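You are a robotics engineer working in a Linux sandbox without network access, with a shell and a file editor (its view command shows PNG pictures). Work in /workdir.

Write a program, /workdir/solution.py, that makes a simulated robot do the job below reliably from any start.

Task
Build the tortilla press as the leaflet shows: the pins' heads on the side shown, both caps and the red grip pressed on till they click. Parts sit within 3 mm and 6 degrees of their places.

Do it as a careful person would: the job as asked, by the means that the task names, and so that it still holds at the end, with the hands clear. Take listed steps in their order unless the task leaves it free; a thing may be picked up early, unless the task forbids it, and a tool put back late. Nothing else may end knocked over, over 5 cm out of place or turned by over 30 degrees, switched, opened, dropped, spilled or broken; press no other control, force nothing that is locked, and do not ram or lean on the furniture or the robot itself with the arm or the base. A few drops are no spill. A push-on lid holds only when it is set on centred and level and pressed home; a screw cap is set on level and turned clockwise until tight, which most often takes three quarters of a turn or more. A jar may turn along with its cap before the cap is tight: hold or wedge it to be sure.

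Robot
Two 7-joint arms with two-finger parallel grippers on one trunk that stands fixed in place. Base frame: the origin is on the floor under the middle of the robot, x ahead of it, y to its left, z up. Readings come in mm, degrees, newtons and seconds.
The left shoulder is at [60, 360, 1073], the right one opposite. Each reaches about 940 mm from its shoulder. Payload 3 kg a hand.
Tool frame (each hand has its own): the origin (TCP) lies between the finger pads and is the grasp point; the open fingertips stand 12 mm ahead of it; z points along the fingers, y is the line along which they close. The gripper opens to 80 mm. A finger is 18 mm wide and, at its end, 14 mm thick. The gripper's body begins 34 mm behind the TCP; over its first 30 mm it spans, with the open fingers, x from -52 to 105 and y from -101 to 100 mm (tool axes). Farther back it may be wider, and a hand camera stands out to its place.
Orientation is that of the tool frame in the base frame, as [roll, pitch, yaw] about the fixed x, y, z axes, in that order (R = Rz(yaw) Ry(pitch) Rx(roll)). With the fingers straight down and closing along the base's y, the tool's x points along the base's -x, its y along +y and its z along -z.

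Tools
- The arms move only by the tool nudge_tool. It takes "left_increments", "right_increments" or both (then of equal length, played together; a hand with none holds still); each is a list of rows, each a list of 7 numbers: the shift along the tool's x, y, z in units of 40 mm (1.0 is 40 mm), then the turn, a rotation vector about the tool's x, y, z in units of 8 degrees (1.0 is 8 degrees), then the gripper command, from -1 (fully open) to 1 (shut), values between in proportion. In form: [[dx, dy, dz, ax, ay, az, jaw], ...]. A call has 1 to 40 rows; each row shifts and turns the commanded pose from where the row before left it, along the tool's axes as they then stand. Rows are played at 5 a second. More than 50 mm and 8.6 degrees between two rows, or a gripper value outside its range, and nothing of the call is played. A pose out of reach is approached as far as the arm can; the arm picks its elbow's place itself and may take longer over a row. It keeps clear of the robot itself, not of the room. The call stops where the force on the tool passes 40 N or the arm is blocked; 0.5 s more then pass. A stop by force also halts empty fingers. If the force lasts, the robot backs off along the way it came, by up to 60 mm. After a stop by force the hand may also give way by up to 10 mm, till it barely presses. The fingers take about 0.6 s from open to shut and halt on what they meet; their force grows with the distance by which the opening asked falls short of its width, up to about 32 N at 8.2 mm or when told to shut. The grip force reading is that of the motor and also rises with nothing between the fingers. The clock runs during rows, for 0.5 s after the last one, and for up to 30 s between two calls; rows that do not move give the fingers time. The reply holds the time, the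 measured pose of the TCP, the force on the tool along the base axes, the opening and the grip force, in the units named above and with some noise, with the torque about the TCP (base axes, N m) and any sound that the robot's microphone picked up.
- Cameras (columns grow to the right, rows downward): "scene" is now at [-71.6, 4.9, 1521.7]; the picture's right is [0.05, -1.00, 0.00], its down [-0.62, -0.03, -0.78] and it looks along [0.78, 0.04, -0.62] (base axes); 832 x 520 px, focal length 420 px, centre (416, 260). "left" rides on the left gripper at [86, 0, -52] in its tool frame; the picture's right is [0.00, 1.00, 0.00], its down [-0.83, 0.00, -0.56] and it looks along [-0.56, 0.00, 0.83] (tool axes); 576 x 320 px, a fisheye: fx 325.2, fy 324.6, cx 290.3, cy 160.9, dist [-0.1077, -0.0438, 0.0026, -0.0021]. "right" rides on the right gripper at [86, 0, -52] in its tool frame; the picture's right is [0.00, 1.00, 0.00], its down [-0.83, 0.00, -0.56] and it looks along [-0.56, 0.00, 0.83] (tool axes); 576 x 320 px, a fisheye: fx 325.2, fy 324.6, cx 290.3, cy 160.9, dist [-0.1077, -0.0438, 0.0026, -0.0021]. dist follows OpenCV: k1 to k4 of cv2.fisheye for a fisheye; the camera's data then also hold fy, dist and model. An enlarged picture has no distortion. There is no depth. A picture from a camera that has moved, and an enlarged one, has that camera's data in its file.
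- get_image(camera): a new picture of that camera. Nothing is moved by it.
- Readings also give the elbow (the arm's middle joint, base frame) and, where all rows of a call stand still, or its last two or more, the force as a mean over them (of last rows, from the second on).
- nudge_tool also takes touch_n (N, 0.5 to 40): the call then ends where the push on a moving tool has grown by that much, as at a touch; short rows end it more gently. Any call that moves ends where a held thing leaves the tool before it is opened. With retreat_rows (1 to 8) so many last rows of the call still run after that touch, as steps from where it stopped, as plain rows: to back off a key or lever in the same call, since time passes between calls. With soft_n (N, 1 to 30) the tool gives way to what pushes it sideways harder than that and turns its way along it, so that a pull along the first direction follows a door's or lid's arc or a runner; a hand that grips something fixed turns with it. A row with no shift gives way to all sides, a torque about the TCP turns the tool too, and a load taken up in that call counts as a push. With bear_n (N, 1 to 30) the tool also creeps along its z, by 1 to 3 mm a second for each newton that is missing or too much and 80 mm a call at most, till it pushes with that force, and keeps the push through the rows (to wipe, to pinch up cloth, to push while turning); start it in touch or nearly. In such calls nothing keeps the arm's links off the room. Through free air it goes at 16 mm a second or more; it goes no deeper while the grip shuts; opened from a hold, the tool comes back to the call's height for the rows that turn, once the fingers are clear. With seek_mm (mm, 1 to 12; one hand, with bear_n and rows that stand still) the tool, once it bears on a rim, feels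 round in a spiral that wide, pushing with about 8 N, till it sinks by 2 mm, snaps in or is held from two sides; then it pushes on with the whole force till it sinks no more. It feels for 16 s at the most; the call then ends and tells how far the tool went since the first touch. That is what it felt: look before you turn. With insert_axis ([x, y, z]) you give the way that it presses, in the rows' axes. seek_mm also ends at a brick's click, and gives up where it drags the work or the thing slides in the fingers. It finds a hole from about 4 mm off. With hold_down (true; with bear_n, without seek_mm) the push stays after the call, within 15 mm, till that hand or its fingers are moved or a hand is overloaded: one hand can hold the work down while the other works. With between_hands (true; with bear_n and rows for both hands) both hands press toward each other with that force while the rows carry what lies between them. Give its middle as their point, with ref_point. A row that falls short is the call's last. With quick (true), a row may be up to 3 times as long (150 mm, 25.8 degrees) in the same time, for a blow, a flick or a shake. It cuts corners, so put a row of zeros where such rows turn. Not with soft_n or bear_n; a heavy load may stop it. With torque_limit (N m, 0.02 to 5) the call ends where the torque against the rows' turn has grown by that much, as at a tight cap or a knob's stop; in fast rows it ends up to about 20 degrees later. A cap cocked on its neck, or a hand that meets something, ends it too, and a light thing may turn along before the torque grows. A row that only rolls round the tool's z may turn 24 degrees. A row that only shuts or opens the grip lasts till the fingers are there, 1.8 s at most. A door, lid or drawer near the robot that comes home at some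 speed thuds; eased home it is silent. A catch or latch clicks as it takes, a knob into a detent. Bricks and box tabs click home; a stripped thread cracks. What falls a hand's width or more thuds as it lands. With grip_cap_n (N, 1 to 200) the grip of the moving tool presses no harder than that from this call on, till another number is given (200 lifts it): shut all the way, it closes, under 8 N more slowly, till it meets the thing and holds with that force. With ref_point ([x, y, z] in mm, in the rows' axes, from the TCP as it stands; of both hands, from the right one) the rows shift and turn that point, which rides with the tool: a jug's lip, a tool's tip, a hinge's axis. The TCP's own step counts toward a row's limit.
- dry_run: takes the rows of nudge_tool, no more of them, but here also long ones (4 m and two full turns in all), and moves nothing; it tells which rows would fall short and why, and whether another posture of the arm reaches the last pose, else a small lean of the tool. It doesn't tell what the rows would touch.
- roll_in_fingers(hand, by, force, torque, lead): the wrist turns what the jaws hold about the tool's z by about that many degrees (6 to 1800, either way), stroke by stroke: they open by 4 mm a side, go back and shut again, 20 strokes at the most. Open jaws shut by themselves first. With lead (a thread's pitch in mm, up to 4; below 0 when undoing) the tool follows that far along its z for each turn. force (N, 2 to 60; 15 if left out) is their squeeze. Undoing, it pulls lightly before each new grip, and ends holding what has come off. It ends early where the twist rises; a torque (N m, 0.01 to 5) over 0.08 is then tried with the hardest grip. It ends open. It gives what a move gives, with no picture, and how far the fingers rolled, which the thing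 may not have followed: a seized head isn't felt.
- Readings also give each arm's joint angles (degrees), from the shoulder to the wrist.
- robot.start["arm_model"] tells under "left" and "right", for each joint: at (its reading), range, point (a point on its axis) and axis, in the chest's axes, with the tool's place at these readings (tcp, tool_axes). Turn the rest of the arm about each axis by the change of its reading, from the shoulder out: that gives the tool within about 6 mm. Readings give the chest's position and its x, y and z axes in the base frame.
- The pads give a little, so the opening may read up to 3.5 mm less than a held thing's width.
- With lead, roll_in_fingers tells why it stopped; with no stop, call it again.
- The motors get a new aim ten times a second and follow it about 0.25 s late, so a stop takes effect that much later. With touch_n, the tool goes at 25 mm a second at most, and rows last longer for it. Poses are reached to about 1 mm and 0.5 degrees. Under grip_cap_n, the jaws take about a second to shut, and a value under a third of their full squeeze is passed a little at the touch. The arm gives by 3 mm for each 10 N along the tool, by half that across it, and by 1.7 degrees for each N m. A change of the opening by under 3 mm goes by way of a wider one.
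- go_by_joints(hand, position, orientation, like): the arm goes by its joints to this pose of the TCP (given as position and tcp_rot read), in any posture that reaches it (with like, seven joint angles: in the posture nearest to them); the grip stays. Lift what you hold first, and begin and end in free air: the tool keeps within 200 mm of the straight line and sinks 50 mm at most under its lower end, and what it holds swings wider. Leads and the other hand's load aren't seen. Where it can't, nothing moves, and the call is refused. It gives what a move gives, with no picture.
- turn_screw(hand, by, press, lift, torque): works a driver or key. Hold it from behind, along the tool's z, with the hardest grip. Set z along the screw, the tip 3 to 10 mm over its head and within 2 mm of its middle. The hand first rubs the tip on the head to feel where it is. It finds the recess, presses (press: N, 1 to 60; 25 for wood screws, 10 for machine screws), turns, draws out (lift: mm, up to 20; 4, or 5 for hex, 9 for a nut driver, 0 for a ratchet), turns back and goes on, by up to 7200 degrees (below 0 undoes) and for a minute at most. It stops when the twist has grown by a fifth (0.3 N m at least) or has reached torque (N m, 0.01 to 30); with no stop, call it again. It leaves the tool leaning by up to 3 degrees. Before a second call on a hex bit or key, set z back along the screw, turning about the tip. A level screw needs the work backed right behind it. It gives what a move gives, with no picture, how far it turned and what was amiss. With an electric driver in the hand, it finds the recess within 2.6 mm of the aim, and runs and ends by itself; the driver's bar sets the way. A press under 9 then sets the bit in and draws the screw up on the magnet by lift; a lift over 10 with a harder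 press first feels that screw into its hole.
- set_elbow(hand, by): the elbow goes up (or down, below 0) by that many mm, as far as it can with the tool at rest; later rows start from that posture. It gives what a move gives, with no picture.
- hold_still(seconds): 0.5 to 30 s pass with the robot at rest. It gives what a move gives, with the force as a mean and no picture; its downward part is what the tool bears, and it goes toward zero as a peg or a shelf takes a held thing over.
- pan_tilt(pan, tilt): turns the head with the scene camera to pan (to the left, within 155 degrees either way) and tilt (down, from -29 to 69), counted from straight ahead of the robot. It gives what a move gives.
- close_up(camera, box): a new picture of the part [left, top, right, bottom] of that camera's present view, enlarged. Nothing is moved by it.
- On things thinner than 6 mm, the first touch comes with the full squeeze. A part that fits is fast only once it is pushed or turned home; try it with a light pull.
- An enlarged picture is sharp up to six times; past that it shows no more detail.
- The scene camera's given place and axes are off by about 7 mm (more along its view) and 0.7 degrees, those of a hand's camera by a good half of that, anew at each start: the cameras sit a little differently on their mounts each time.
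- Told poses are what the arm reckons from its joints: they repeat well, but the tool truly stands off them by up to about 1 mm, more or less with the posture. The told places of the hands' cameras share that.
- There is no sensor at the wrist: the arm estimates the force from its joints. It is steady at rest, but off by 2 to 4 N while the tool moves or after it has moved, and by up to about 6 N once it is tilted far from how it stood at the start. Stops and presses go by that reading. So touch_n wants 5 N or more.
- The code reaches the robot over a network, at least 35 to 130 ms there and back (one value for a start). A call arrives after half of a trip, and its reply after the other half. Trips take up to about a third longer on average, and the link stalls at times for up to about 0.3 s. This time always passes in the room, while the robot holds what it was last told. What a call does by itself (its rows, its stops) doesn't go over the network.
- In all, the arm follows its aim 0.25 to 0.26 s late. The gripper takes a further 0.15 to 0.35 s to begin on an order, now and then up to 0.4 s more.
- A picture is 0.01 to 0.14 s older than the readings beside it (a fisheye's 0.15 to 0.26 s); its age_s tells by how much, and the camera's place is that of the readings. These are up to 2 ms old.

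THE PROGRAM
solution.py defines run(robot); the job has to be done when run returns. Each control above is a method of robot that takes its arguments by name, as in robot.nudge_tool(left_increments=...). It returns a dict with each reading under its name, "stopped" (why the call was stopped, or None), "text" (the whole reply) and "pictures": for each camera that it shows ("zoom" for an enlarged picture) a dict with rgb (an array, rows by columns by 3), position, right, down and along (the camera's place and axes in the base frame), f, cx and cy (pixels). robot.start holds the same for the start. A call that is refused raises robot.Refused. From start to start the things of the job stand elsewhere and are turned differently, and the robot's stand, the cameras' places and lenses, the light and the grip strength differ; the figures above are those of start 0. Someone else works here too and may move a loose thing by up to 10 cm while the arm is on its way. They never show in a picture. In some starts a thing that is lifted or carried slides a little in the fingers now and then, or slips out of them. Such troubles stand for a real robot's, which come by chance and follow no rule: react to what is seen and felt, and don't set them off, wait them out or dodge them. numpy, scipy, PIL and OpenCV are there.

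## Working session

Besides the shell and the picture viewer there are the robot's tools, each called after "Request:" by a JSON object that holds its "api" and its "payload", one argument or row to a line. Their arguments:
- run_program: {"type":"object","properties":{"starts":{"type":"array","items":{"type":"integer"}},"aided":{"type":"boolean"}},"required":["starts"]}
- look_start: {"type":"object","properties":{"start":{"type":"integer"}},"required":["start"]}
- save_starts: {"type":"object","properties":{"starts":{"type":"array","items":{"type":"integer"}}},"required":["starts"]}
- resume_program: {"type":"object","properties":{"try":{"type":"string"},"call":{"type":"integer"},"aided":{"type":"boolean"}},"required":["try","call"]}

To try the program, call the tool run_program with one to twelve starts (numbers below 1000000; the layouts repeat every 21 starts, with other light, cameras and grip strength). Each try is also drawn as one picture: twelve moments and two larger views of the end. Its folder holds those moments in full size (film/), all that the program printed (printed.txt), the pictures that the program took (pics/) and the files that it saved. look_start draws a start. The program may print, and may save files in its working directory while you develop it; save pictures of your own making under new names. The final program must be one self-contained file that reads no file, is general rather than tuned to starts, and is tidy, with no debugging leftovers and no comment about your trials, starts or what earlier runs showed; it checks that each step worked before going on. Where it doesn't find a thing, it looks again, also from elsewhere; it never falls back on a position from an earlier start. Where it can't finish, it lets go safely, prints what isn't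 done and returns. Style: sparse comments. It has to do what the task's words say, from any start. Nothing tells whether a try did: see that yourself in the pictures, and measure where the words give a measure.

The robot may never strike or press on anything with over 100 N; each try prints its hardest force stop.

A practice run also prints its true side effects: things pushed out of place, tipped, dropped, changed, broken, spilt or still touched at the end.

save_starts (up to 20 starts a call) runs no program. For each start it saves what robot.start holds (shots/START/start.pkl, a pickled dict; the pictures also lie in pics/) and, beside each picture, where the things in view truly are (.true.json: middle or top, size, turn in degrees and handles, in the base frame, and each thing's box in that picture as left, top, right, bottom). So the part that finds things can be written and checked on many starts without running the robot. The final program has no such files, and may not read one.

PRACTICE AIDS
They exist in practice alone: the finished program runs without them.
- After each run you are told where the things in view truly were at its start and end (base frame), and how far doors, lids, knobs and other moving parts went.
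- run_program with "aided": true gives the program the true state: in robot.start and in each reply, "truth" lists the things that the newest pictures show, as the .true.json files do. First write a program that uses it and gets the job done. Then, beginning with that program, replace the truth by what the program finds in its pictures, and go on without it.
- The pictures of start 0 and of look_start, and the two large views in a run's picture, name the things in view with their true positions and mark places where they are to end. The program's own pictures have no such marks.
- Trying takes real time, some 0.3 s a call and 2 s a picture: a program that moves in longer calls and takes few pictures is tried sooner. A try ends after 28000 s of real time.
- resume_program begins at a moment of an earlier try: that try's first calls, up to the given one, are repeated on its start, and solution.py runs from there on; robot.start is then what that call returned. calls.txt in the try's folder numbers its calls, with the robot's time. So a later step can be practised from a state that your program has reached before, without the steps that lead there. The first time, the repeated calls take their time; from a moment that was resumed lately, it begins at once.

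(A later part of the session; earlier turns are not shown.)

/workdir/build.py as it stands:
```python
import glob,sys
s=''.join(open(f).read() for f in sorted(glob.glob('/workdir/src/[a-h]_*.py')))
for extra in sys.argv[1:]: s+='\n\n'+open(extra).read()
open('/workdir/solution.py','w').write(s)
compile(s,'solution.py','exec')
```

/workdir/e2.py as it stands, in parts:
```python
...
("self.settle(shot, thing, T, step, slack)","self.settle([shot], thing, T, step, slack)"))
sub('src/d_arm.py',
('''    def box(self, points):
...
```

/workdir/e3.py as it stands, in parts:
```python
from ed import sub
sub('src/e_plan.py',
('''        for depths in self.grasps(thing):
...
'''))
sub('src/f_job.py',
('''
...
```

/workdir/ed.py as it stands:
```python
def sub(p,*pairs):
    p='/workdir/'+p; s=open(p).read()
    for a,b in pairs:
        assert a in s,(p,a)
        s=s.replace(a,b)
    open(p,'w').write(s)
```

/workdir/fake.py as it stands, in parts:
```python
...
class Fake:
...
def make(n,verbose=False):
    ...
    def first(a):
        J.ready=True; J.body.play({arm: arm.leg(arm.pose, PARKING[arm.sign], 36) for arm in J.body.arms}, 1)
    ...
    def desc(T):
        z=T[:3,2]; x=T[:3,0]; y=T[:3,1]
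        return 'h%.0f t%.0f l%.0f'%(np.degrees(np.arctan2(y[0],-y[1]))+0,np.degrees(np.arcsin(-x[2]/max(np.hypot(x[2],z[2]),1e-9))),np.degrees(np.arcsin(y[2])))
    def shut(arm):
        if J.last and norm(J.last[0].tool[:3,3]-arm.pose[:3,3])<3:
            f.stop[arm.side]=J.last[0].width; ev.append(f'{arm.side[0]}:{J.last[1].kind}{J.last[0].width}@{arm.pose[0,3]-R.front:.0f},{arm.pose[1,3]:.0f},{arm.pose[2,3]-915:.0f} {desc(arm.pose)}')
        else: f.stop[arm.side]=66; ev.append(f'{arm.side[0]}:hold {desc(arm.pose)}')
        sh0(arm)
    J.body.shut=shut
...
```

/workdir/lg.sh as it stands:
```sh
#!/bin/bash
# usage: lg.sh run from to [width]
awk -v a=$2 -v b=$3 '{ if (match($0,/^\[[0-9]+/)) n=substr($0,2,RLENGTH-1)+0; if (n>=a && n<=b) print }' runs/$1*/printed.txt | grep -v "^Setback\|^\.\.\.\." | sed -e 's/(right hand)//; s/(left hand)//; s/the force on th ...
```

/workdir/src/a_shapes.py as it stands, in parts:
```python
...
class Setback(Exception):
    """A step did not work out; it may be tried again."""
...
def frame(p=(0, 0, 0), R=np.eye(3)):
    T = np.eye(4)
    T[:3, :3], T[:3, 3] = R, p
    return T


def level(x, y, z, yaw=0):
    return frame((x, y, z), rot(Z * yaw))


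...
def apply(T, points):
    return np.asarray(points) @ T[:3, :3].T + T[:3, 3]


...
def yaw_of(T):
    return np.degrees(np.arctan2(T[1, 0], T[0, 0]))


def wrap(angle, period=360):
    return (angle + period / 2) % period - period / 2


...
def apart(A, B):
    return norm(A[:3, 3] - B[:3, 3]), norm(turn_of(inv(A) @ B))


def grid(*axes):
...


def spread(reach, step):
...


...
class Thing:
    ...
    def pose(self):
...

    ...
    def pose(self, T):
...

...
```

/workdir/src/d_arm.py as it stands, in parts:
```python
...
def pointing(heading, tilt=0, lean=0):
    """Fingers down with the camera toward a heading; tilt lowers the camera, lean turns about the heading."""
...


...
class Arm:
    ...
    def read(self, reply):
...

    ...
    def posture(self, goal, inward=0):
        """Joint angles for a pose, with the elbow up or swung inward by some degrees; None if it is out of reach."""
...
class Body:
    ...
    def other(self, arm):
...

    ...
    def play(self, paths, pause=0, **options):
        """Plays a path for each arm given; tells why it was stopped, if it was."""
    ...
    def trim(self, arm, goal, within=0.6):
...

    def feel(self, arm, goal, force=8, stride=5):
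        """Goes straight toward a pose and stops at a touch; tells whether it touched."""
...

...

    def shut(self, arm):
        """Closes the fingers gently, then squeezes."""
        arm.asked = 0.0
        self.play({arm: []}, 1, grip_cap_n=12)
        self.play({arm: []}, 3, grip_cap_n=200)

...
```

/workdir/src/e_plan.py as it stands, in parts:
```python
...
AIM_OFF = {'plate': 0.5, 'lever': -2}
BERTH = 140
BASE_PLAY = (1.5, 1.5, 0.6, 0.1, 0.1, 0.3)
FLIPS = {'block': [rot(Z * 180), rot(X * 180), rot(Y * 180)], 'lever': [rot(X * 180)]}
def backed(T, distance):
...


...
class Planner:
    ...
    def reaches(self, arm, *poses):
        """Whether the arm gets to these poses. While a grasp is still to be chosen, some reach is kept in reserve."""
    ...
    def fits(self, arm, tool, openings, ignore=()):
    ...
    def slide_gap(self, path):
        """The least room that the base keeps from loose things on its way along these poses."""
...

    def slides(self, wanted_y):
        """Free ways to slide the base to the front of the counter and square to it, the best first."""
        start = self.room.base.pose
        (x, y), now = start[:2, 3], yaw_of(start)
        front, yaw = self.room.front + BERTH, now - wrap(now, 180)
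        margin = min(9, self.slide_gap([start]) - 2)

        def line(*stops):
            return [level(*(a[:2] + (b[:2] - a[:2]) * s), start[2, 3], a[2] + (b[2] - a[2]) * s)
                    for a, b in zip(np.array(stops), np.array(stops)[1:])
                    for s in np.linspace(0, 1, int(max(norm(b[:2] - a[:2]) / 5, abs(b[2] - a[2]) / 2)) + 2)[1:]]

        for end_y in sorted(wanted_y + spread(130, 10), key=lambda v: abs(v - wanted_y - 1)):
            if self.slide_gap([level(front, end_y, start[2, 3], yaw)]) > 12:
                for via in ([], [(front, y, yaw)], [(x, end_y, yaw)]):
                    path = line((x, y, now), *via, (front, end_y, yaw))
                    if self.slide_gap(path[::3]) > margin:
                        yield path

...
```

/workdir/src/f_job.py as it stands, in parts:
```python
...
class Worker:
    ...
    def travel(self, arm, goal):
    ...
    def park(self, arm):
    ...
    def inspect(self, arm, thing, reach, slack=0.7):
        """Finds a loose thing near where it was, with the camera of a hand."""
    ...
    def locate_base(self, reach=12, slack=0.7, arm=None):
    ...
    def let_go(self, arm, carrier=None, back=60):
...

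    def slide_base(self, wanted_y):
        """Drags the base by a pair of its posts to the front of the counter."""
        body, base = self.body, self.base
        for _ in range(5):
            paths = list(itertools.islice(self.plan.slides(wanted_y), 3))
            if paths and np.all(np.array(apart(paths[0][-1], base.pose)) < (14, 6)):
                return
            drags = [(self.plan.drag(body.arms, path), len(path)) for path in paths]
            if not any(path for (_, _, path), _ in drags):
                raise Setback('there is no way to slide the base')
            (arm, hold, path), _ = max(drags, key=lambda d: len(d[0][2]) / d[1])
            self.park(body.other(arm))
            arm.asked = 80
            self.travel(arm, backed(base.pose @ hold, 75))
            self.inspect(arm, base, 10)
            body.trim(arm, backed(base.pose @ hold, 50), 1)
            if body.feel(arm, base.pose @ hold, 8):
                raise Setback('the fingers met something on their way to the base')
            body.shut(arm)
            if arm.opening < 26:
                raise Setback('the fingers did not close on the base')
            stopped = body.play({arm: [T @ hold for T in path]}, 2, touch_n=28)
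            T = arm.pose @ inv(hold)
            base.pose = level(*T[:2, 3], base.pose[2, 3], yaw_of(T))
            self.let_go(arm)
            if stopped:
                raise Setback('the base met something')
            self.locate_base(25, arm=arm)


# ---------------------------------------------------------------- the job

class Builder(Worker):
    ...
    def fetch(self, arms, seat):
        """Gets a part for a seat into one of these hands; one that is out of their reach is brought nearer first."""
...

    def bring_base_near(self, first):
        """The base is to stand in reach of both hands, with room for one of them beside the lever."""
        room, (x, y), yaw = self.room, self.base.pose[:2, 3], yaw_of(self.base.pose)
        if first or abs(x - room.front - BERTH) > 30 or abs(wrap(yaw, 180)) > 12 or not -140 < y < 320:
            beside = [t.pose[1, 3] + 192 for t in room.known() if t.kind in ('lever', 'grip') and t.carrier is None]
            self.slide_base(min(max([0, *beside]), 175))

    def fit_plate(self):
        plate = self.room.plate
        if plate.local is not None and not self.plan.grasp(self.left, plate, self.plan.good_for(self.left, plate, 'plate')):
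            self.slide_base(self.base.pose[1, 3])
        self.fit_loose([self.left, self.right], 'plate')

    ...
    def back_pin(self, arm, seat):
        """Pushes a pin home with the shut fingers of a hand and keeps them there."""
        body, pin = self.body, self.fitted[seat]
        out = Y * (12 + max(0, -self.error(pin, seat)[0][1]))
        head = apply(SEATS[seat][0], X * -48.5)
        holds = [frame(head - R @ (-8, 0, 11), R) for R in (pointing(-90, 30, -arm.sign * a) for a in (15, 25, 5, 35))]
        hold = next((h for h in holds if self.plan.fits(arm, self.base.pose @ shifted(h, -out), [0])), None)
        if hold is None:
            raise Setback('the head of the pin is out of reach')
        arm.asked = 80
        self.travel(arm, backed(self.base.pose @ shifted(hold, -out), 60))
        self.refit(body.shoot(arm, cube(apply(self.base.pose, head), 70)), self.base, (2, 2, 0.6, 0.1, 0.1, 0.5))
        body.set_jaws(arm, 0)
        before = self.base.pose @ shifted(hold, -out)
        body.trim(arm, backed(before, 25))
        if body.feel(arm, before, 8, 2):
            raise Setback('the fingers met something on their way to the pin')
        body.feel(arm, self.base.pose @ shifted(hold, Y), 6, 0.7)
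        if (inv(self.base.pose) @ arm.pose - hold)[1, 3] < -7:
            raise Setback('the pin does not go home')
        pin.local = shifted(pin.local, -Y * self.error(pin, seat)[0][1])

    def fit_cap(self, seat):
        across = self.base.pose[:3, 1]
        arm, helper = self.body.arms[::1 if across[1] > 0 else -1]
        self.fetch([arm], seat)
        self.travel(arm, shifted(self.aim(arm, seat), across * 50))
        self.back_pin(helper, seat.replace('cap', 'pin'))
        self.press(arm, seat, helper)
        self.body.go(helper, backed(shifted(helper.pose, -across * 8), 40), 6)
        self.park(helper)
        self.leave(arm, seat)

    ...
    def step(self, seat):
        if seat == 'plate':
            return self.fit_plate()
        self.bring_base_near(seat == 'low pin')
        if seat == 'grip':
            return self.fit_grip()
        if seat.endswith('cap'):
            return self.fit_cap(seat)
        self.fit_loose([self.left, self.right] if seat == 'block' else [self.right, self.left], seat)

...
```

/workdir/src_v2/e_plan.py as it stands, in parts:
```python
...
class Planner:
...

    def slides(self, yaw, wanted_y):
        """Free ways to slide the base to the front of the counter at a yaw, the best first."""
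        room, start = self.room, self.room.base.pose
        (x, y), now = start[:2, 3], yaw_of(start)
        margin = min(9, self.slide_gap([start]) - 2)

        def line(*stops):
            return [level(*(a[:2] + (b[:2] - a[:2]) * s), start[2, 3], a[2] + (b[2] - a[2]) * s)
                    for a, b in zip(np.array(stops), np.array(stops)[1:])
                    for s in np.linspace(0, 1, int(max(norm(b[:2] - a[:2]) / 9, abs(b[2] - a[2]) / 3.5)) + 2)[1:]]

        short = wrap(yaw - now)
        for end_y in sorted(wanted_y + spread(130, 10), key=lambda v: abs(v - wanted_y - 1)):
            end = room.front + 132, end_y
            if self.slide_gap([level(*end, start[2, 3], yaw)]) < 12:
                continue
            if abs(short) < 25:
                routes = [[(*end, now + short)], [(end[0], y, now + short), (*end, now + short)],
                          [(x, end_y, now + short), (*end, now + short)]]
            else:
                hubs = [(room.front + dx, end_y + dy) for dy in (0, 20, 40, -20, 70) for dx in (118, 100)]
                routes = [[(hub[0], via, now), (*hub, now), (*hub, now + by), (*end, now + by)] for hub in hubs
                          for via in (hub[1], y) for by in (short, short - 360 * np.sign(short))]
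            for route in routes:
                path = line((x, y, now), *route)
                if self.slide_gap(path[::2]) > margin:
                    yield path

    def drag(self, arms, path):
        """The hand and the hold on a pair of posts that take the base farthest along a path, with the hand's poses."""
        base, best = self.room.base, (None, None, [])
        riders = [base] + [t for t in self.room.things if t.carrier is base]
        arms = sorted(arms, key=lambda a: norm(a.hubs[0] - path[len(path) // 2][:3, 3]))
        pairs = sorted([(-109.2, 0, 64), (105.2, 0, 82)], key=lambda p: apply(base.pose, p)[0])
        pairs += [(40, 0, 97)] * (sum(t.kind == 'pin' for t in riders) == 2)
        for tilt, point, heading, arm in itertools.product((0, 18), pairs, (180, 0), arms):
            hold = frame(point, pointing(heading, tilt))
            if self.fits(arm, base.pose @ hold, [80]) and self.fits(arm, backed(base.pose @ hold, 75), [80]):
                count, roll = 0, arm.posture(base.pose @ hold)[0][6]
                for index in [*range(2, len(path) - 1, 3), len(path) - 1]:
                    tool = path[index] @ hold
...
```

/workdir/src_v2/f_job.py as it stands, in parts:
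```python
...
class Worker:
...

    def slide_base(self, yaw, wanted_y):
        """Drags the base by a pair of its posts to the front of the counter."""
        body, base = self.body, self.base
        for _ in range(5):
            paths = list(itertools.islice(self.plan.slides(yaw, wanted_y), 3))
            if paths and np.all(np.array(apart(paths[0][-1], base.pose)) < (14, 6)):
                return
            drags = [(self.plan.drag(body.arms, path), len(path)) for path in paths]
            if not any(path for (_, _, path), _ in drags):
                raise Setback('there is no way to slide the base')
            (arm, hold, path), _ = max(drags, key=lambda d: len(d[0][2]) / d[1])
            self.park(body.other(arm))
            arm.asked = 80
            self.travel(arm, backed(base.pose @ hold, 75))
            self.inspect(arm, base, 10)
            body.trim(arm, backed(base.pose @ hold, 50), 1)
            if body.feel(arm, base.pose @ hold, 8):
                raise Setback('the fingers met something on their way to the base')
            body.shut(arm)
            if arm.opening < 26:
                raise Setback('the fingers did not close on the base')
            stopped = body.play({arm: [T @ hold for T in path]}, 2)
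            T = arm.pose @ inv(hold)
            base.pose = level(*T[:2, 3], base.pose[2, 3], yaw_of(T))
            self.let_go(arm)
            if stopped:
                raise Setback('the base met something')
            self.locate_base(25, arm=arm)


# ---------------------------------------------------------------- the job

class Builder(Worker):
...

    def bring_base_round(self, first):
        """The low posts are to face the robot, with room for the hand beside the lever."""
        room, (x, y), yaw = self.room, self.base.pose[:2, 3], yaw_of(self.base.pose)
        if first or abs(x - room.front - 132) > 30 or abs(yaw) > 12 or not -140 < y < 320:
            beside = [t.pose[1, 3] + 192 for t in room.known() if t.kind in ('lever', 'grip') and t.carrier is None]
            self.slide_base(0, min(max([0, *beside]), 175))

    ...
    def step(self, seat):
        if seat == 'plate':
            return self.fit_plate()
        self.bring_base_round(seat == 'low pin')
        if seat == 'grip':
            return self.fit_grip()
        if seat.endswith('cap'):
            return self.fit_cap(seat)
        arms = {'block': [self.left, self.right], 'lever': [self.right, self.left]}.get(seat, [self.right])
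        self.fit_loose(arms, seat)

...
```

```bash
cd /workdir && cp -r src src_v3 && python3 - <<'E'
from ed import sub
s=open('src/e_plan.py').read()
i=s.index('    def slides(self')
s=s[:i]+'''    def slides(self, yaw, wanted_y):
        """Free ways to slide the base to the front of the counter and turn it to a yaw, the best first."""
        start = self.room.base.pose
        (x, y, z), now = start[:3, 3], yaw_of(start)
        front, by = self.room.front + BERTH, wrap(yaw - now + 90) - 90
        margin = min(8, self.slide_gap([start]) - 2)

        def line(*stops):
            return [level(*(a[:2] + (b[:2] - a[:2]) * s), z, a[2] + (b[2] - a[2]) * s)
                    for a, b in zip(np.array(stops), np.array(stops)[1:])
                    for s in np.linspace(0, 1, int(max(norm(b[:2] - a[:2]) / 5, abs(b[2] - a[2]) / 2)) + 2)[1:]]

        def tightness(hub):
            gap = self.slide_gap([level(*hub, z, now + a) for a in np.linspace(0, by, 25)])
            return abs(hub[1] - y) / 50 - min(gap, 20) - 0.8 * hub[0]

        if abs(by) > LONG_TURN:
            hubs = sorted(grid(front + np.array([5, -3]), y + spread(100, 5)), key=tightness)
            routes = [[*via, (*hub, now + by)] for hub in hubs[:6] for via in (
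                [(hub[0], y, now), (*hub, now + np.sign(by) * LONG_TURN)], [(*hub, now)])]
        else:
            ends = sorted(wanted_y + spread(130, 10), key=lambda v: abs(v - wanted_y - 1))
            routes = ([*via, (front, end, now + by)] for end in ends if self.slide_gap([level(front, end, z, yaw)]) > 12
                      for via in ([], [(front, y, now + by)], [(x, end, now + by)]))
        paths = (line((x, y, now), *route) for route in routes)
        return (path for path in paths if self.slide_gap(path[::3]) > margin)

    def base_holds(self, path):
        """Holds on a pair of posts, each with the opening to ask for and the part of a path that it is good for."""
        base = self.room.base
        turns = np.cumsum(wrap(np.diff([yaw_of(T) for T in [base.pose] + path])))
        pairs = sorted([(-109.2, 0, 64), (105.2, 0, 82)], key=lambda p: apply(base.pose, p)[0])
        pairs += [(40, 0, 97)] * (sum(t.kind == 'pin' and t.carrier is base for t in self.room.things) == 2)
        if abs(turns[-1]) > LONG_TURN:
            # A plain grip slips in a long turn. Set aslant, the fingers take the tall posts like a spanner.
            for heading in (180, 0):
                yield frame((105.2, 0, 82), pointing(heading - 51.5 * np.sign(turns[-1]))), 53, path
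        for tilt, point, heading in itertools.product((0, 18), pairs, (180, 0)):
            yield frame(point, pointing(heading, tilt)), 0, path[:(abs(turns) <= LONG_TURN).sum()]

    def drag(self, arms, whole):
        """The hand, hold and opening that take the base farthest along a path, and that part of the path."""
        base, best = self.room.base, (None, None, None, [])
        riders = [base] + [t for t in self.room.things if t.carrier is base]
        arms = sorted(arms, key=lambda a: norm(a.hubs[0] - whole[len(whole) // 2][:3, 3]))
        for (hold, opening, path), arm in itertools.product(self.base_holds(whole), arms):
            tool = base.pose @ hold
            if len(path) > len(best[3]) and self.fits(arm, tool, [80, 68 if opening else 80]) \\
                    and self.fits(arm, backed(tool, 75), [80]):
                count, roll = 0, arm.posture(tool)[6]
                for index in [*range(4, len(path) - 1, 5), len(path) - 1]:
                    tool = path[index] @ hold
                    if not self.fits(arm, tool, [80], riders) or not self.reaches(arm, backed(tool, 50)):
                        break
                    roll, before = arm.posture(tool)[6], roll
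                    if abs(roll - before) > 90:
                        break
                    count = index + 1
                if count > len(best[3]):
                    best = arm, hold, opening, path[:count]
        return best
'''
s=s.replace("BERTH = 140\n","BERTH, LONG_TURN = 140, 40\n")
open('src/e_plan.py','w').write(s)
s=open('src/f_job.py').read()
i=s.index('    def slide_base(self'); j=s.index('# ---------------------------------------------------------------- the job')
s=s[:i]+'''    def slide_base(self, yaw, wanted_y):
        """Drags the base by a pair of its posts to the front of the counter, and turns it to a yaw."""
        body, base = self.body, self.base
        for _ in range(6):
            paths = list(itertools.islice(self.plan.slides(yaw, np.clip(base.pose[1, 3], wanted_y, wanted_y + 35)), 3))
            if paths and np.all(np.array(apart(paths[0][-1], base.pose)) < (18, 7)):
                return
            drags = [(self.plan.drag(body.arms, path), len(path)) for path in paths]
            if not any(drag[3] for drag, _ in drags):
                raise Setback('there is no way to slide the base')
            (arm, hold, opening, path), _ = max(drags, key=lambda d: len(d[0][3]) / d[1])
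            self.park(body.other(arm))
            arm.asked = 80
            self.travel(arm, backed(base.pose @ hold, 75))
            self.inspect(arm, base, 10)
            body.trim(arm, backed(base.pose @ hold, 50), 1)
            if body.feel(arm, base.pose @ hold, 8):
                raise Setback('the fingers met something on their way to the base')
            body.shut(arm, opening)
            if arm.opening < 26:
                raise Setback('the fingers did not close on the base')
            stopped = body.play({arm: [T @ hold for T in path]}, 2, touch_n=28)
            T = arm.pose @ inv(hold)
            base.pose = level(*T[:2, 3], base.pose[2, 3], yaw_of(T))
            self.let_go(arm)
            if stopped:
                raise Setback('the base met something')
            self.locate_base(25, arm=arm)


'''+s[j:]
open('src/f_job.py','w').write(s)
sub('src/d_arm.py',('''    def shut(self, arm):
        """Closes the fingers gently, then squeezes."""
        arm.asked = 0.0
''','''    def shut(self, arm, opening=0):
        """Closes the fingers gently, then squeezes."""
        arm.asked = float(opening)
'''))
sub('src/f_job.py',('''    def bring_base_near(self, first):
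        """The base is to stand in reach of both hands, with room for one of them beside the lever."""''','''    def bring_base_round(self, first):
        """The base is to stand in reach, with its low posts toward the robot and room for a hand beside the lever."""'''),
("abs(wrap(yaw, 180)) > 12","abs(yaw) > 14"),
("self.slide_base(min(max([0, *beside]), 175))","self.slide_base(0, min(max([0, *beside]), 175))"),
("""        plate = self.room.plate
        if plate.local""","""        plate, yaw = self.room.plate, yaw_of(self.base.pose)
        if plate.local"""),
("self.slide_base(self.base.pose[1, 3])","self.slide_base(yaw - wrap(yaw, 180), self.base.pose[1, 3])"),
("self.bring_base_near(seat","self.bring_base_round(seat"),
("""        across = self.base.pose[:3, 1]
        arm, helper = self.body.arms[::1 if across[1] > 0 else -1]
        self.fetch([arm], seat)
""","""        arm, helper, across = self.fetch([self.left], seat), self.right, self.base.pose[:3, 1]
"""),
("pointing(-90, 30, -arm.sign * a) for a in (15, 25, 5, 35)","pointing(-90, 30, lean) for lean in (15, 25, 5, 35)"))
sub('fake.py',("def shut(arm):","def shut(arm,o=0):"),("else: f.stop[arm.side]=66; ev.append(f'{arm.side[0]}:hold {desc(arm.pose)}')\n        sh0(arm)","else: f.stop[arm.side]=0 if o else 66; ev.append(f'{arm.side[0]}:hold{o} {desc(arm.pose)}')\n        sh0(arm,o)"))
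E
rm -f hook.py; nproc; (for n in 0 2 6 8 9 11 14; do timeout 500 python3 fake.py -v $n > /tmp/f$n.txt 2>&1 & done; wait; cat /tmp/f{0,2,6,8,9,11,14}.txt | cut -c1-700)
```

```text
2
0 ok ['grip'] rows 1946 calls 169 cpu 25 front 502.0 gap/spare/j4 [53. 13. 48.] swings 3
    l:plate32@132,227,34 h178 t-6 l-0 | ->h-2 t-6 l-0 | l:hold53 h-130 t-0 l-0 | -> base 145,13,6 | r:pin22@316,-383,20 h-118 t12 l-0 | ->h-84 t12 l-8 | r:cap22@48,-357,14 h108 t12 l-0 | ->h-135 t12 l-0 | l:cap22@67,-128,14 h-135 t12 l0 | ->h96 t12 l8 | l:block56@164,412,17 h157 t0 l0 | ->h6 t0 l0 | r:lever32@211,-172,13 h-174 t-0 l0 | ->h-174 t-0 l0 | r:pin22@266,-357,20 h-118 t12 l-0 | ->h-84 t12 l-8 | r:cap22@79,-317,14 h-106 t12 l0 | ->h-135 t12 l-0 | l:cap22@47,-123,13 h45 t0 l0 | ->h96 t-0 l8 | r:grip28@235,-232,16 h-178 t0 l0 | ->h-174 t0 l-0
2 ok ['grip'] rows 1974 calls 170 cpu 27 front 502.0 gap/spare/j4 [26.  7. 43.] swings 3
    l:plate32@172,328,34 h86 t-0 l0 | ->h-7 t0 l0 | l:hold53 h-136 t-0 l-0 | -> base 145,115,0 | r:pin22@331,-198,20 h-97 t12 l-0 | ->h-90 t12 l-8 | l:cap22@33,-159,14 h84 t12 l0 | ->h90 t12 l8 | l:block56@42,447,17 h2 t-0 l0 | ->h0 t-0 l0 | r:lever32@220,-71,22 h180 t-0 l0 | ->h-180 t-0 l0 | r:pin18@381,-201,31 h173 t18 l-0 | ->h-0 t18 l-0 | r:pin22@70,-208,14 h90 t0 l0 | ->h-90 t4 l-8 | r:cap22@183,-240,14 h-105 t12 l-0 | ->h-90 t12 l-0 | l:cap22@70,-22,16 h90 t-0 l-4 | ->h90 t-0 l8 | r:grip28@203,-133,16 h-164 t-0 l-0 | ->h-180 t-0 l-0
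6 ok ['grip'] rows 2042 calls 178 cpu 26 front 496.0 gap/spare/j4 [59. 16. 50.] swings 2
    l:plate32@147,138,35 h4 t-18 l0 | ->h-8 t-18 l0 | l:hold53 h-136 t-0 l-0 | -> base 137,-21,14 | r:hold0 h-166 t-0 l-0 | -> base 140,0,0 | r:pin22@351,-326,20 h123 t12 l0 | ->h90 t12 l32 | r:cap22@144,-387,14 h-119 t12 l-0 | ->h-135 t12 l-0 | l:cap22@47,-123,13 h45 t-0 l0 | ->h90 t0 l8 | l:block56@92,373,17 h33 t-0 l-0 | ->h0 t-0 l-0 | r:lever32@208,-210,13 h180 t-0 l0 | ->h-180 t-0 l0 | r:pin22@305,-358,20 h-57 t12 l0 | ->h-90 t12 l-8 | r:cap22@140,-326,14 h107 t12 l-0 | ->h-135 t12 l0 | l:cap22@67,-128,14 h-135 t12 l0 | ->h90 t12 l8 | r:grip28@125,-276,16 h-171 t-0 l0 | ->h-180 t-0 l-0
8 ok ['grip'] rows 1963 calls 177 cpu 25 front 550.0 gap/spare/j4 [36. 14. 41.] swings 2
    l:plate32@145,288,34 h81 t-12 l0 | ->h-9 t-12 l0 | l:hold53 h-137 t0 l-0 | -> base 145,83,24 | l:hold0 h-156 t0 l-0 | -> base 140,83,-0 | r:pin22@225,-358,20 h-122 t12 l-0 | ->h-90 t12 l-8 | r:cap22@126,-215,14 h-111 t12 l-0 | ->h-135 t12 l-0 | l:cap22@47,-48,13 h45 t-0 l0 | ->h90 t-0 l8 | l:block56@74,499,17 h120 t-0 l0 | ->h-0 t-0 l0 | r:lever32@204,-110,13 h180 t-0 l0 | ->h180 t-0 l0 | r:pin22@178,-329,20 h-122 t12 l0 | ->h-90 t12 l-8 | r:cap22@58,-182,14 h95 t6 l0 | ->h-135 t6 l0 | l:cap22@67,-53,14 h-135 t12 l0 | ->h90 t12 l8 | r:grip28@229,-198,16 h171 t-0 l0 | ->h180 t-0 l0
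9 ok ['grip'] rows 2011 calls 173 cpu 25 front 508.0 gap/spare/j4 [21.  8. 53.] swings 2
    l:plate32@125,262,34 h-2 t-12 l0 | ->h5 t-12 l0 | l:hold53 h-123 t0 l0 | -> base 145,84,0 | r:pin22@262,-350,20 h-111 t12 l-0 | ->h-90 t12 l-8 | r:cap22@63,-314,14 h-120 t12 l0 | ->h-135 t12 l-0 | l:cap22@72,-48,16 h45 t0 l-4 | ->h90 t0 l8 | l:block56@92,415,17 h-118 t0 l-0 | ->h0 t-0 l-0 | r:lever32@223,-105,20 h175 t0 l0 | ->h-180 t0 l0 | r:pin22@210,-330,20 h-111 t12 l-0 | ->h-90 t12 l-8 | r:cap22@111,-217,13 h89 t0 l0 | ->h-135 t-0 l0 | l:cap22@42,-53,14 h-135 t12 l0 | ->h90 t12 l8 | r:grip28@212,-193,16 h156 t-0 l0 | ->h-180 t-0 l-0
11 ok ['grip'] rows 2123 calls 186 cpu 28 front 506.0 gap/spare/j4 [-6. 11. 48.] swings 2
    l:plate32@153,400,34 h-104 t-0 l-0 | ->h-10 t-0 l0 | l:hold53 h-138 t-0 l-0 | -> base 145,129,-0 | r:pin22@346,-190,21 h116 t12 l4 | ->h90 t12 l24 | r:cap22@149,-278,14 h123 t12 l0 | ->h-135 t12 l-0 | l:cap22@67,-3,14 h-135 t12 l-0 | ->h90 t12 l8 | l:block56@170,585,17 h44 t0 l0 | ->h-0 t0 l0 | r:lever32@198,-60,13 h-180 t-0 l0 | ->h-180 t-0 l0 | r:pin18@389,-167,31 h-154 t25 l0 | ->h45 t-35 l0 | r:pin22@40,-220,14 h135 t12 l0 | ->h-90 t16 l-8 | r:cap22@247,-220,14 h109 t12 l-0 | ->h-135 t12 l-0 | l:cap22@67,-3,14 h-135 t12 l-0 | ->h90 t12 l8 | r:grip28@196,-156,16 h-153 t-0 l0 | ->h-180 t0 l-0
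14 ok ['grip'] rows 1908 calls 158 cpu 22 front 508.0 gap/spare/j4 [13. 23. 48.] swings 2
    l:plate32@96,265,34 h-81 t-12 l0 | ->h-2 t-12 l0 | l:hold53 h-131 t0 l-0 | -> base 145,61,0 | r:pin22@255,-352,20 h-128 t12 l-0 | ->h-90 t12 l-8 | l:cap22@128,-161,14 h104 t12 l-0 | ->h90 t12 l8 | l:block56@161,453,17 h22 t0 l0 | ->h0 t0 l0 | r:lever32@284,-135,13 h179 t-0 l-0 | ->h-180 t-0 l-0 | r:pin22@211,-318,20 h-128 t12 l0 | ->h-90 t12 l-8 | r:cap22@121,-336,14 h127 t12 l-0 | ->h-45 t12 l-0 | l:cap22@172,-102,16 h-45 t0 l-4 | ->h90 t0 l8 | r:grip28@58,-123,20 h-179 t6 l-0 | ->h-180 t6 l-0
```

```bash
cd /workdir && printf '\n\n' > dev.cfg && python3 build.py dev.py && (nohup python3 fake.py 1 3 4 5 7 10 12 13 15 16 17 18 19 > /tmp/fa.txt 2>&1 &)
```

```text
(no output)
```

Request:
{"api": "run_program", "payload": {
  "starts": [0],
  "aided": true
}}

```text
start 0: the program ran to its end; ended at 762 s after 383 calls; force stops 0; side effects: none; picture: runs/019_start0/film.png
truly, at the start (base frame, mm): press base middle [703.0, -32.0, 970.0], turned 178.0 degrees; top plate middle [627.0, 227.0, 940.0], turned -2.0 degrees; pressure block middle [666.0, 412.0, 930.0], turned 157.0 degrees; press lever middle [718.0, -171.0, 926.0], turned -174.0 degrees; pivot pin middle [788.0, -319.0, 930.0], turned 62.0 degrees; pivot pin middle [838.0, -345.0, 930.0], turned 62.0 degrees; lever grip middle [742.0, -232.0, 929.0], turned -178.0 degrees; pin cap middle [580.0, -319.0, 924.0], turned -16.0 degrees; pin cap middle [551.0, -361.0, 924.0], turned 18.0 degrees; tortilla press leaflet middle [882.0, 303.0, 1048.0], turned -90.0 degrees
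truly, at the end (base frame, mm): press base middle [644.0, 6.0, 970.0], turned 2.0 degrees; top plate middle [626.0, 4.0, 973.0], turned 2.0 degrees; pressure block middle [697.0, 7.0, 983.0], turned 2.0 degrees; press lever middle [635.0, 6.0, 1009.0], turned 9.0 degrees; pivot pin middle [750.0, 7.0, 1008.0], turned 2.0 degrees; pivot pin middle [535.0, -2.0, 977.0], turned 2.0 degrees; lever grip middle [493.0, 0.0, 1009.0], turned -70.0 degrees; pin cap middle [748.0, 53.0, 1008.0], turned 2.0 degrees; pin cap middle [533.0, 45.0, 977.0], turned 2.0 degrees
truly, parts that move: wrap drawer slides from 0 (shut) to 357 (open) mm: 0 at the start, 0 to 0 on the way, 0 at the end; baking tool drawer slides from 0 (shut) to 357 (open) mm: 0 at the start, 0 to 0 on the way, 0 at the end
]   fit refit grip [380] 0.93 moved [0.6 0.1 0.7] [ 0.4 -1.7  0.1]
[382 756s]    error grip True [0.7 0.5 0.7] 1.6354657812262927 err [-0.3  0.2  1.9] yaw -18 tilt 90 | base err [-0.2 -0.2  1.5] yaw 0 tilt 0
The plate is 0.8 mm and 0.3 degrees from its place.
The low pin is 0.8 mm and 0.8 degrees from its place.
The low cap is 0.6 mm and 0.2 degrees from its place.
The block is 2.3 mm and 0.6 degrees from its place.
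The lever is 2.4 mm and 0.7 degrees from its place.
The high pin is 0.9 mm and 0.2 degrees from its place.
The high cap is 0.4 mm and 0.3 degrees from its place.
The grip is 1.1 mm and 1.6 degrees from its place.
[382 756s] free_hands
The press is built.
...................................................................................................
...................................................................................................
...................................................................................................
...................................................................................................
...................................................................................................
...................................................................................................
...................................................................................................
...................................................................................................
...................................................................................................
...................................................................................................
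...................................................................................................
...................................................................................................
...................................................................................................
...................................................................................................
...................................................................................................

[383 762s] END 8 [(48, 'the base met something'), (72, 'the base met something'), (95, 'the base met something'), (205, 'the left hand did not get to its place (stopped in row 12 (left hand): the held thing left the tool; the commanded pose is now the measured one)'), (205, 'the block has slipped out of the hand')] cpu 34
```

View /workdir/runs/019_start0/film.png

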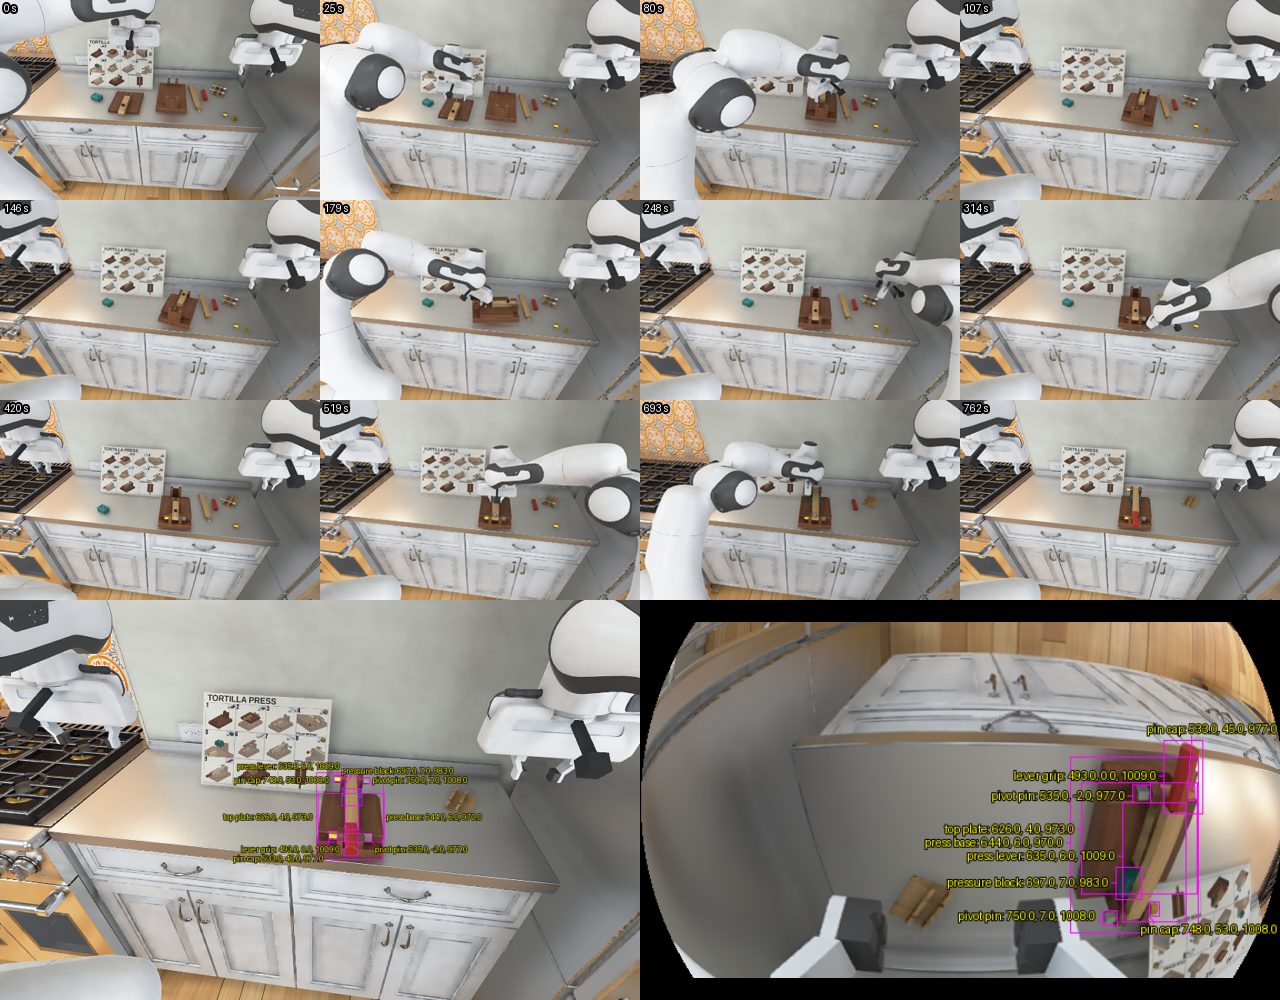

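```bash
cd /workdir; cat /tmp/fa.txt; ./lg.sh 019 30 125 180 | grep -v "^\[[0-9]* [0-9]*s\] \(leaflet\|plate\|block\|lever\|grip\|rest\|cap\|pin\) "
```

```text
1 ok ['grip'] rows 1938 calls 180 cpu 7 front 498.0 gap/spare/j4 [62.  6. 53.] swings 2
3 ok ['grip'] rows 1927 calls 169 cpu 9 front 504.0 gap/spare/j4 [19.  4. 36.] swings 2
4 ok ['grip'] rows 1807 calls 168 cpu 5 front 548.0 gap/spare/j4 [31. 23. 45.] swings 6
5 ok ['grip'] rows 1676 calls 155 cpu 4 front 500.0 gap/spare/j4 [39. 19. 56.] swings 3
7 ok ['grip'] rows 1858 calls 166 cpu 6 front 502.0 gap/spare/j4 [25. 13. 50.] swings 3
10 ok ['grip'] rows 1774 calls 167 cpu 5 front 504.0 gap/spare/j4 [14.  9. 57.] swings 1
12 ok ['grip'] rows 1965 calls 185 cpu 9 front 500.0 gap/spare/j4 [14. 14. 40.] swings 11
13 ok ['grip'] rows 1899 calls 177 cpu 7 front 602.0 gap/spare/j4 [ 37. -52.  43.] swings 4
15 ok ['grip'] rows 1815 calls 166 cpu 5 front 502.0 gap/spare/j4 [25.  6. 61.] swings 4
16 ok ['grip'] rows 1805 calls 166 cpu 7 front 508.0 gap/spare/j4 [40.  4. 50.] swings 1
17 ok ['grip'] rows 1880 calls 170 cpu 8 front 496.0 gap/spare/j4 [-55.   1.  47.] swings 8
18 ok ['grip'] rows 1937 calls 171 cpu 7 front 502.0 gap/spare/j4 [11.  2. 47.] swings 3
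19 ok ['grip'] rows 1954 calls 182 cpu 9 front 502.0 gap/spare/j4 [21.  7. 47.] swings 2
[30 49s] fit sight base [30] 0.83 moved [-0. 0.2 0.1] [ 0. -0. -0.]
[31 49s] fit look_in_hand plate [31, 29, 30] 0.85 moved [-0.2 0.1 -0.3] [-0. -0.2 -0.1]
[31 49s] fit look_in_hand plate [31, 29, 30] 0.85 moved [-0.2 0.1 1. ] [-0. -0.2 -0.1]
[31 49s] fit look_in_hand plate [31, 29, 30] 0.54 moved [-2.6 0.1 -2.5] [-0. -3. -0.1]
[31 49s] in base [-0.1 0.2 94.5] r[ 0.1 -0.1 0.5] err [-0.1 -0.3 0.1] yaw 1 tilt 0 | base err [-0.2 -0.6 1.3] yaw 0 tilt 0
[33 60s] nudge 40 t8 l [ 710.9 -32.9 1008.1] F[-3.1 0.1 -4. ] w32.0 
[34 64s] nudge 21 t8 l [710.8 -32.5 981.8] F[-0.9 -1.9 -2.2] w32.0 stopped in row 21 : TOUCHc
[34 64s] let_go left base 130
[37 70s] fit refit base [37] 0.90 moved [-0.6 -0.6 0.1] [-0. 0.2 0.1]
[37 70s] measure plate plate
[37 70s] fit refit plate [37] 0.88 moved [-0.7 -0.1 -0.3] [ 0. 0.2 -0.1]
[37 70s] error plate True [1.8 0.2 0.3] 0.07111709971319811 err [1.3 0.2 0.1] yaw 0 tilt 0 | base err [ 0.2 -0.1 1.3] yaw 0 tilt 0
[37 70s] STEP low pin cpu 8
[37 70s] slide_base 0 21.169373957071286
[38 80s] inspect left base 10
[39 80s] match base 0.74 [ 0.1 0.5 -0.2] [-0.2 0. 0.1]
[41 80s] -> [702.7 -32.2 915.4] 178.5 err [-0. -0. 1.6] yaw 0 tilt 0
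[43 85s] nudge 13 t8 l [598.3 -29.1 997.9] F[-4. -3.7 0.4] w80.0 
[46 92s] nudge 40 t28 l [558.5 5.9 997.7] F[-2.5 -3.1 0.2] w52.5 stopped in row 13 : the held thing left the tool; the comma
[46 92s] let_go left
[48 96s] SETBACK the base met something
[48 96s] free_hands
[48 96s] let_go left
[51 103s] go_by_joints
[52 107s] overview
[56 107s] top 915.1 front 502.0 right -504.0
[56 107s] base [675.9 -27.3 915.5] 171 err [ 0.1 -0.3 1.7] yaw 0 tilt 0
[56 107s] review
[56 107s] locate_base 25
[57 113s] inspect right base 25 0.7
[58 113s] match base 0.80 [ 0.3 -0.3 -0.7] [-0. 0. -0.1]
[60 113s] -> [676. -27.5 914.8] 171.4 err [ 0.3 -0.5 1. ] yaw 0 tilt 0
[60 113s] measure plate plate
[60 113s] fit refit plate [58] 0.94 moved [-0.8 0.6 0. ] [ 0.2 -0.2 -0. ]
[60 113s] error plate True [0.9 0.7 0. ] 0.30571793282090104 err [-0.1 -0.7 -0.6] yaw 0 tilt 0 | base err [ 0.3 -0.5 1. ] yaw 0 tilt 0
[60 113s] STEP low pin cpu 13
[60 113s] slide_base 0 21.169373957071286
[62 122s] inspect left base 10
[63 122s] match base 0.74 [ 1. 1. -0.2] [-0.2 -0.1 0.3]
[65 122s] -> [676.4 -27.2 915.2] 171.6 err [ 0.7 -0.1 1.4] yaw 1 tilt 0
[67 128s] nudge 13 t8 l [573.4 -11.9 997.9] F[-1.8 0.5 2.8] w80.0 
[70 134s] nudge 40 t28 l [554. 14.6 996.4] F[-2.3 -1. -0.7] w52.5 stopped in row 8 : the held thing left the tool; the comman
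[70 134s] let_go left
[72 138s] SETBACK the base met something
[72 138s] free_hands
[72 138s] let_go left
[75 146s] overview
[79 146s] top 915.1 front 502.0 right -504.0
[79 146s] base [659.1 -21. 915.7] 166 err [-0.6 0. 1.9] yaw 0 tilt 0
[79 146s] review
[79 146s] locate_base 25
[80 152s] inspect right base 25 0.7
[81 152s] match base 0.80 [ 1. 0. -0.3] [-0. 0. 0.1]
[83 152s] -> [659.5 -21.1 915.1] 166.3 err [-0.2 -0. 1.3] yaw 0 tilt 0
[83 152s] measure plate plate
[83 152s] fit refit plate [81] 0.90 moved [-1.5 0.4 0.1] [ 0.1 -0.2 0. ]
[83 152s] error plate True [0.2 0.6 0.1] 0.22848538339469043 err [ 0.8 0.2 -0.2] yaw 0 tilt 0 | base err [-0.2 -0. 1.3] yaw 0 tilt 0
[83 152s] STEP low pin cpu 17
[83 152s] slide_base 0 21.169373957071286
[85 160s] inspect left base 10
[86 160s] match base 0.76 [ 1. 0.8 -0.3] [-0.2 -0.1 0.2]
[88 160s] -> [659.9 -20.6 915.6] 166.5 err [0.2 0.5 1.8] yaw 0 tilt 0
[90 166s] nudge 12 t8 l [558.5 3.8 997.6] F[-2.6 -2. 0.7] w80.0 
[93 179s] nudge 40 t28 l [641.6 113.9 997.2] F[-3. -2.3 3.4] w53.0 stopped in row 40 : the held thing left the tool; the comma
[93 179s] let_go left
[95 183s] SETBACK the base met something
[95 183s] free_hands
[95 183s] let_go left
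[98 189s] go_by_joints
[99 192s] overview
[103 192s] top 915.1 front 502.0 right -504.0
[103 192s] base [649.1 9.1 915.6] 94 err [1.1 1. 1.8] yaw -6 tilt 0
[103 192s] review
[103 192s] locate_base 25
[104 198s] inspect left base 25 0.7
[105 198s] match base 0.72 [-1.2 -1.1 -0.4] [-0. 0.3 6.3]
[107 198s] -> [647.3 8.1 915.1] 100.0 err [-0.4 0.1 1.3] yaw -0 tilt 0
[107 198s] measure plate plate
[107 198s] fit refit plate [105] 0.89 moved [-1.4 -1.5 -0.4] [-0.1 -0. -0.1]
[107 198s] error plate True [ 0.4 -1.2 -0.4] 0.14320153180999548 err [-0.2 0.1 -0.6] yaw -0 tilt 0 | base err [-0.4 0.1 1.3] yaw -0 tilt 0
[107 198s] STEP low pin cpu 19
[107 198s] slide_base 0 21.169373957071286
[108 201s] inspect left base 10
[109 201s] match base 0.75 [ 2.8 0.2 -0.7] [0. 0. 1.1]
[111 201s] -> [648.2 8.4 915. ] 100.2 err [0.4 0.2 1.2] yaw 0 tilt 0
[113 207s] nudge 13 t8 l [630.9 111.6 997.1] F[-0.8 -0.4 2.8] w80.0 
[116 219s] nudge 40 t28 l [742.2 47.9 996.5] F[-4.2 -1.6 1.5] w59.2 
[117 222s] nudge 14 t28 l [749.1 5.5 996.3] F[-1.8 -2.2 -0.7] w59.0 
[117 222s] let_go left
[119 226s] locate_base 25
[120 235s] inspect left base 25 0.7
[121 235s] match base 0.79 [ 0.4 2.6 -0.1] [0.1 0.4 1.4]
[123 235s] -> [643.8 6.1 915.1] 2.4 err [0. 0. 1.3] yaw 0 tilt 0
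[123 235s] pick right pin
[125 244s] inspect right pin 14
```

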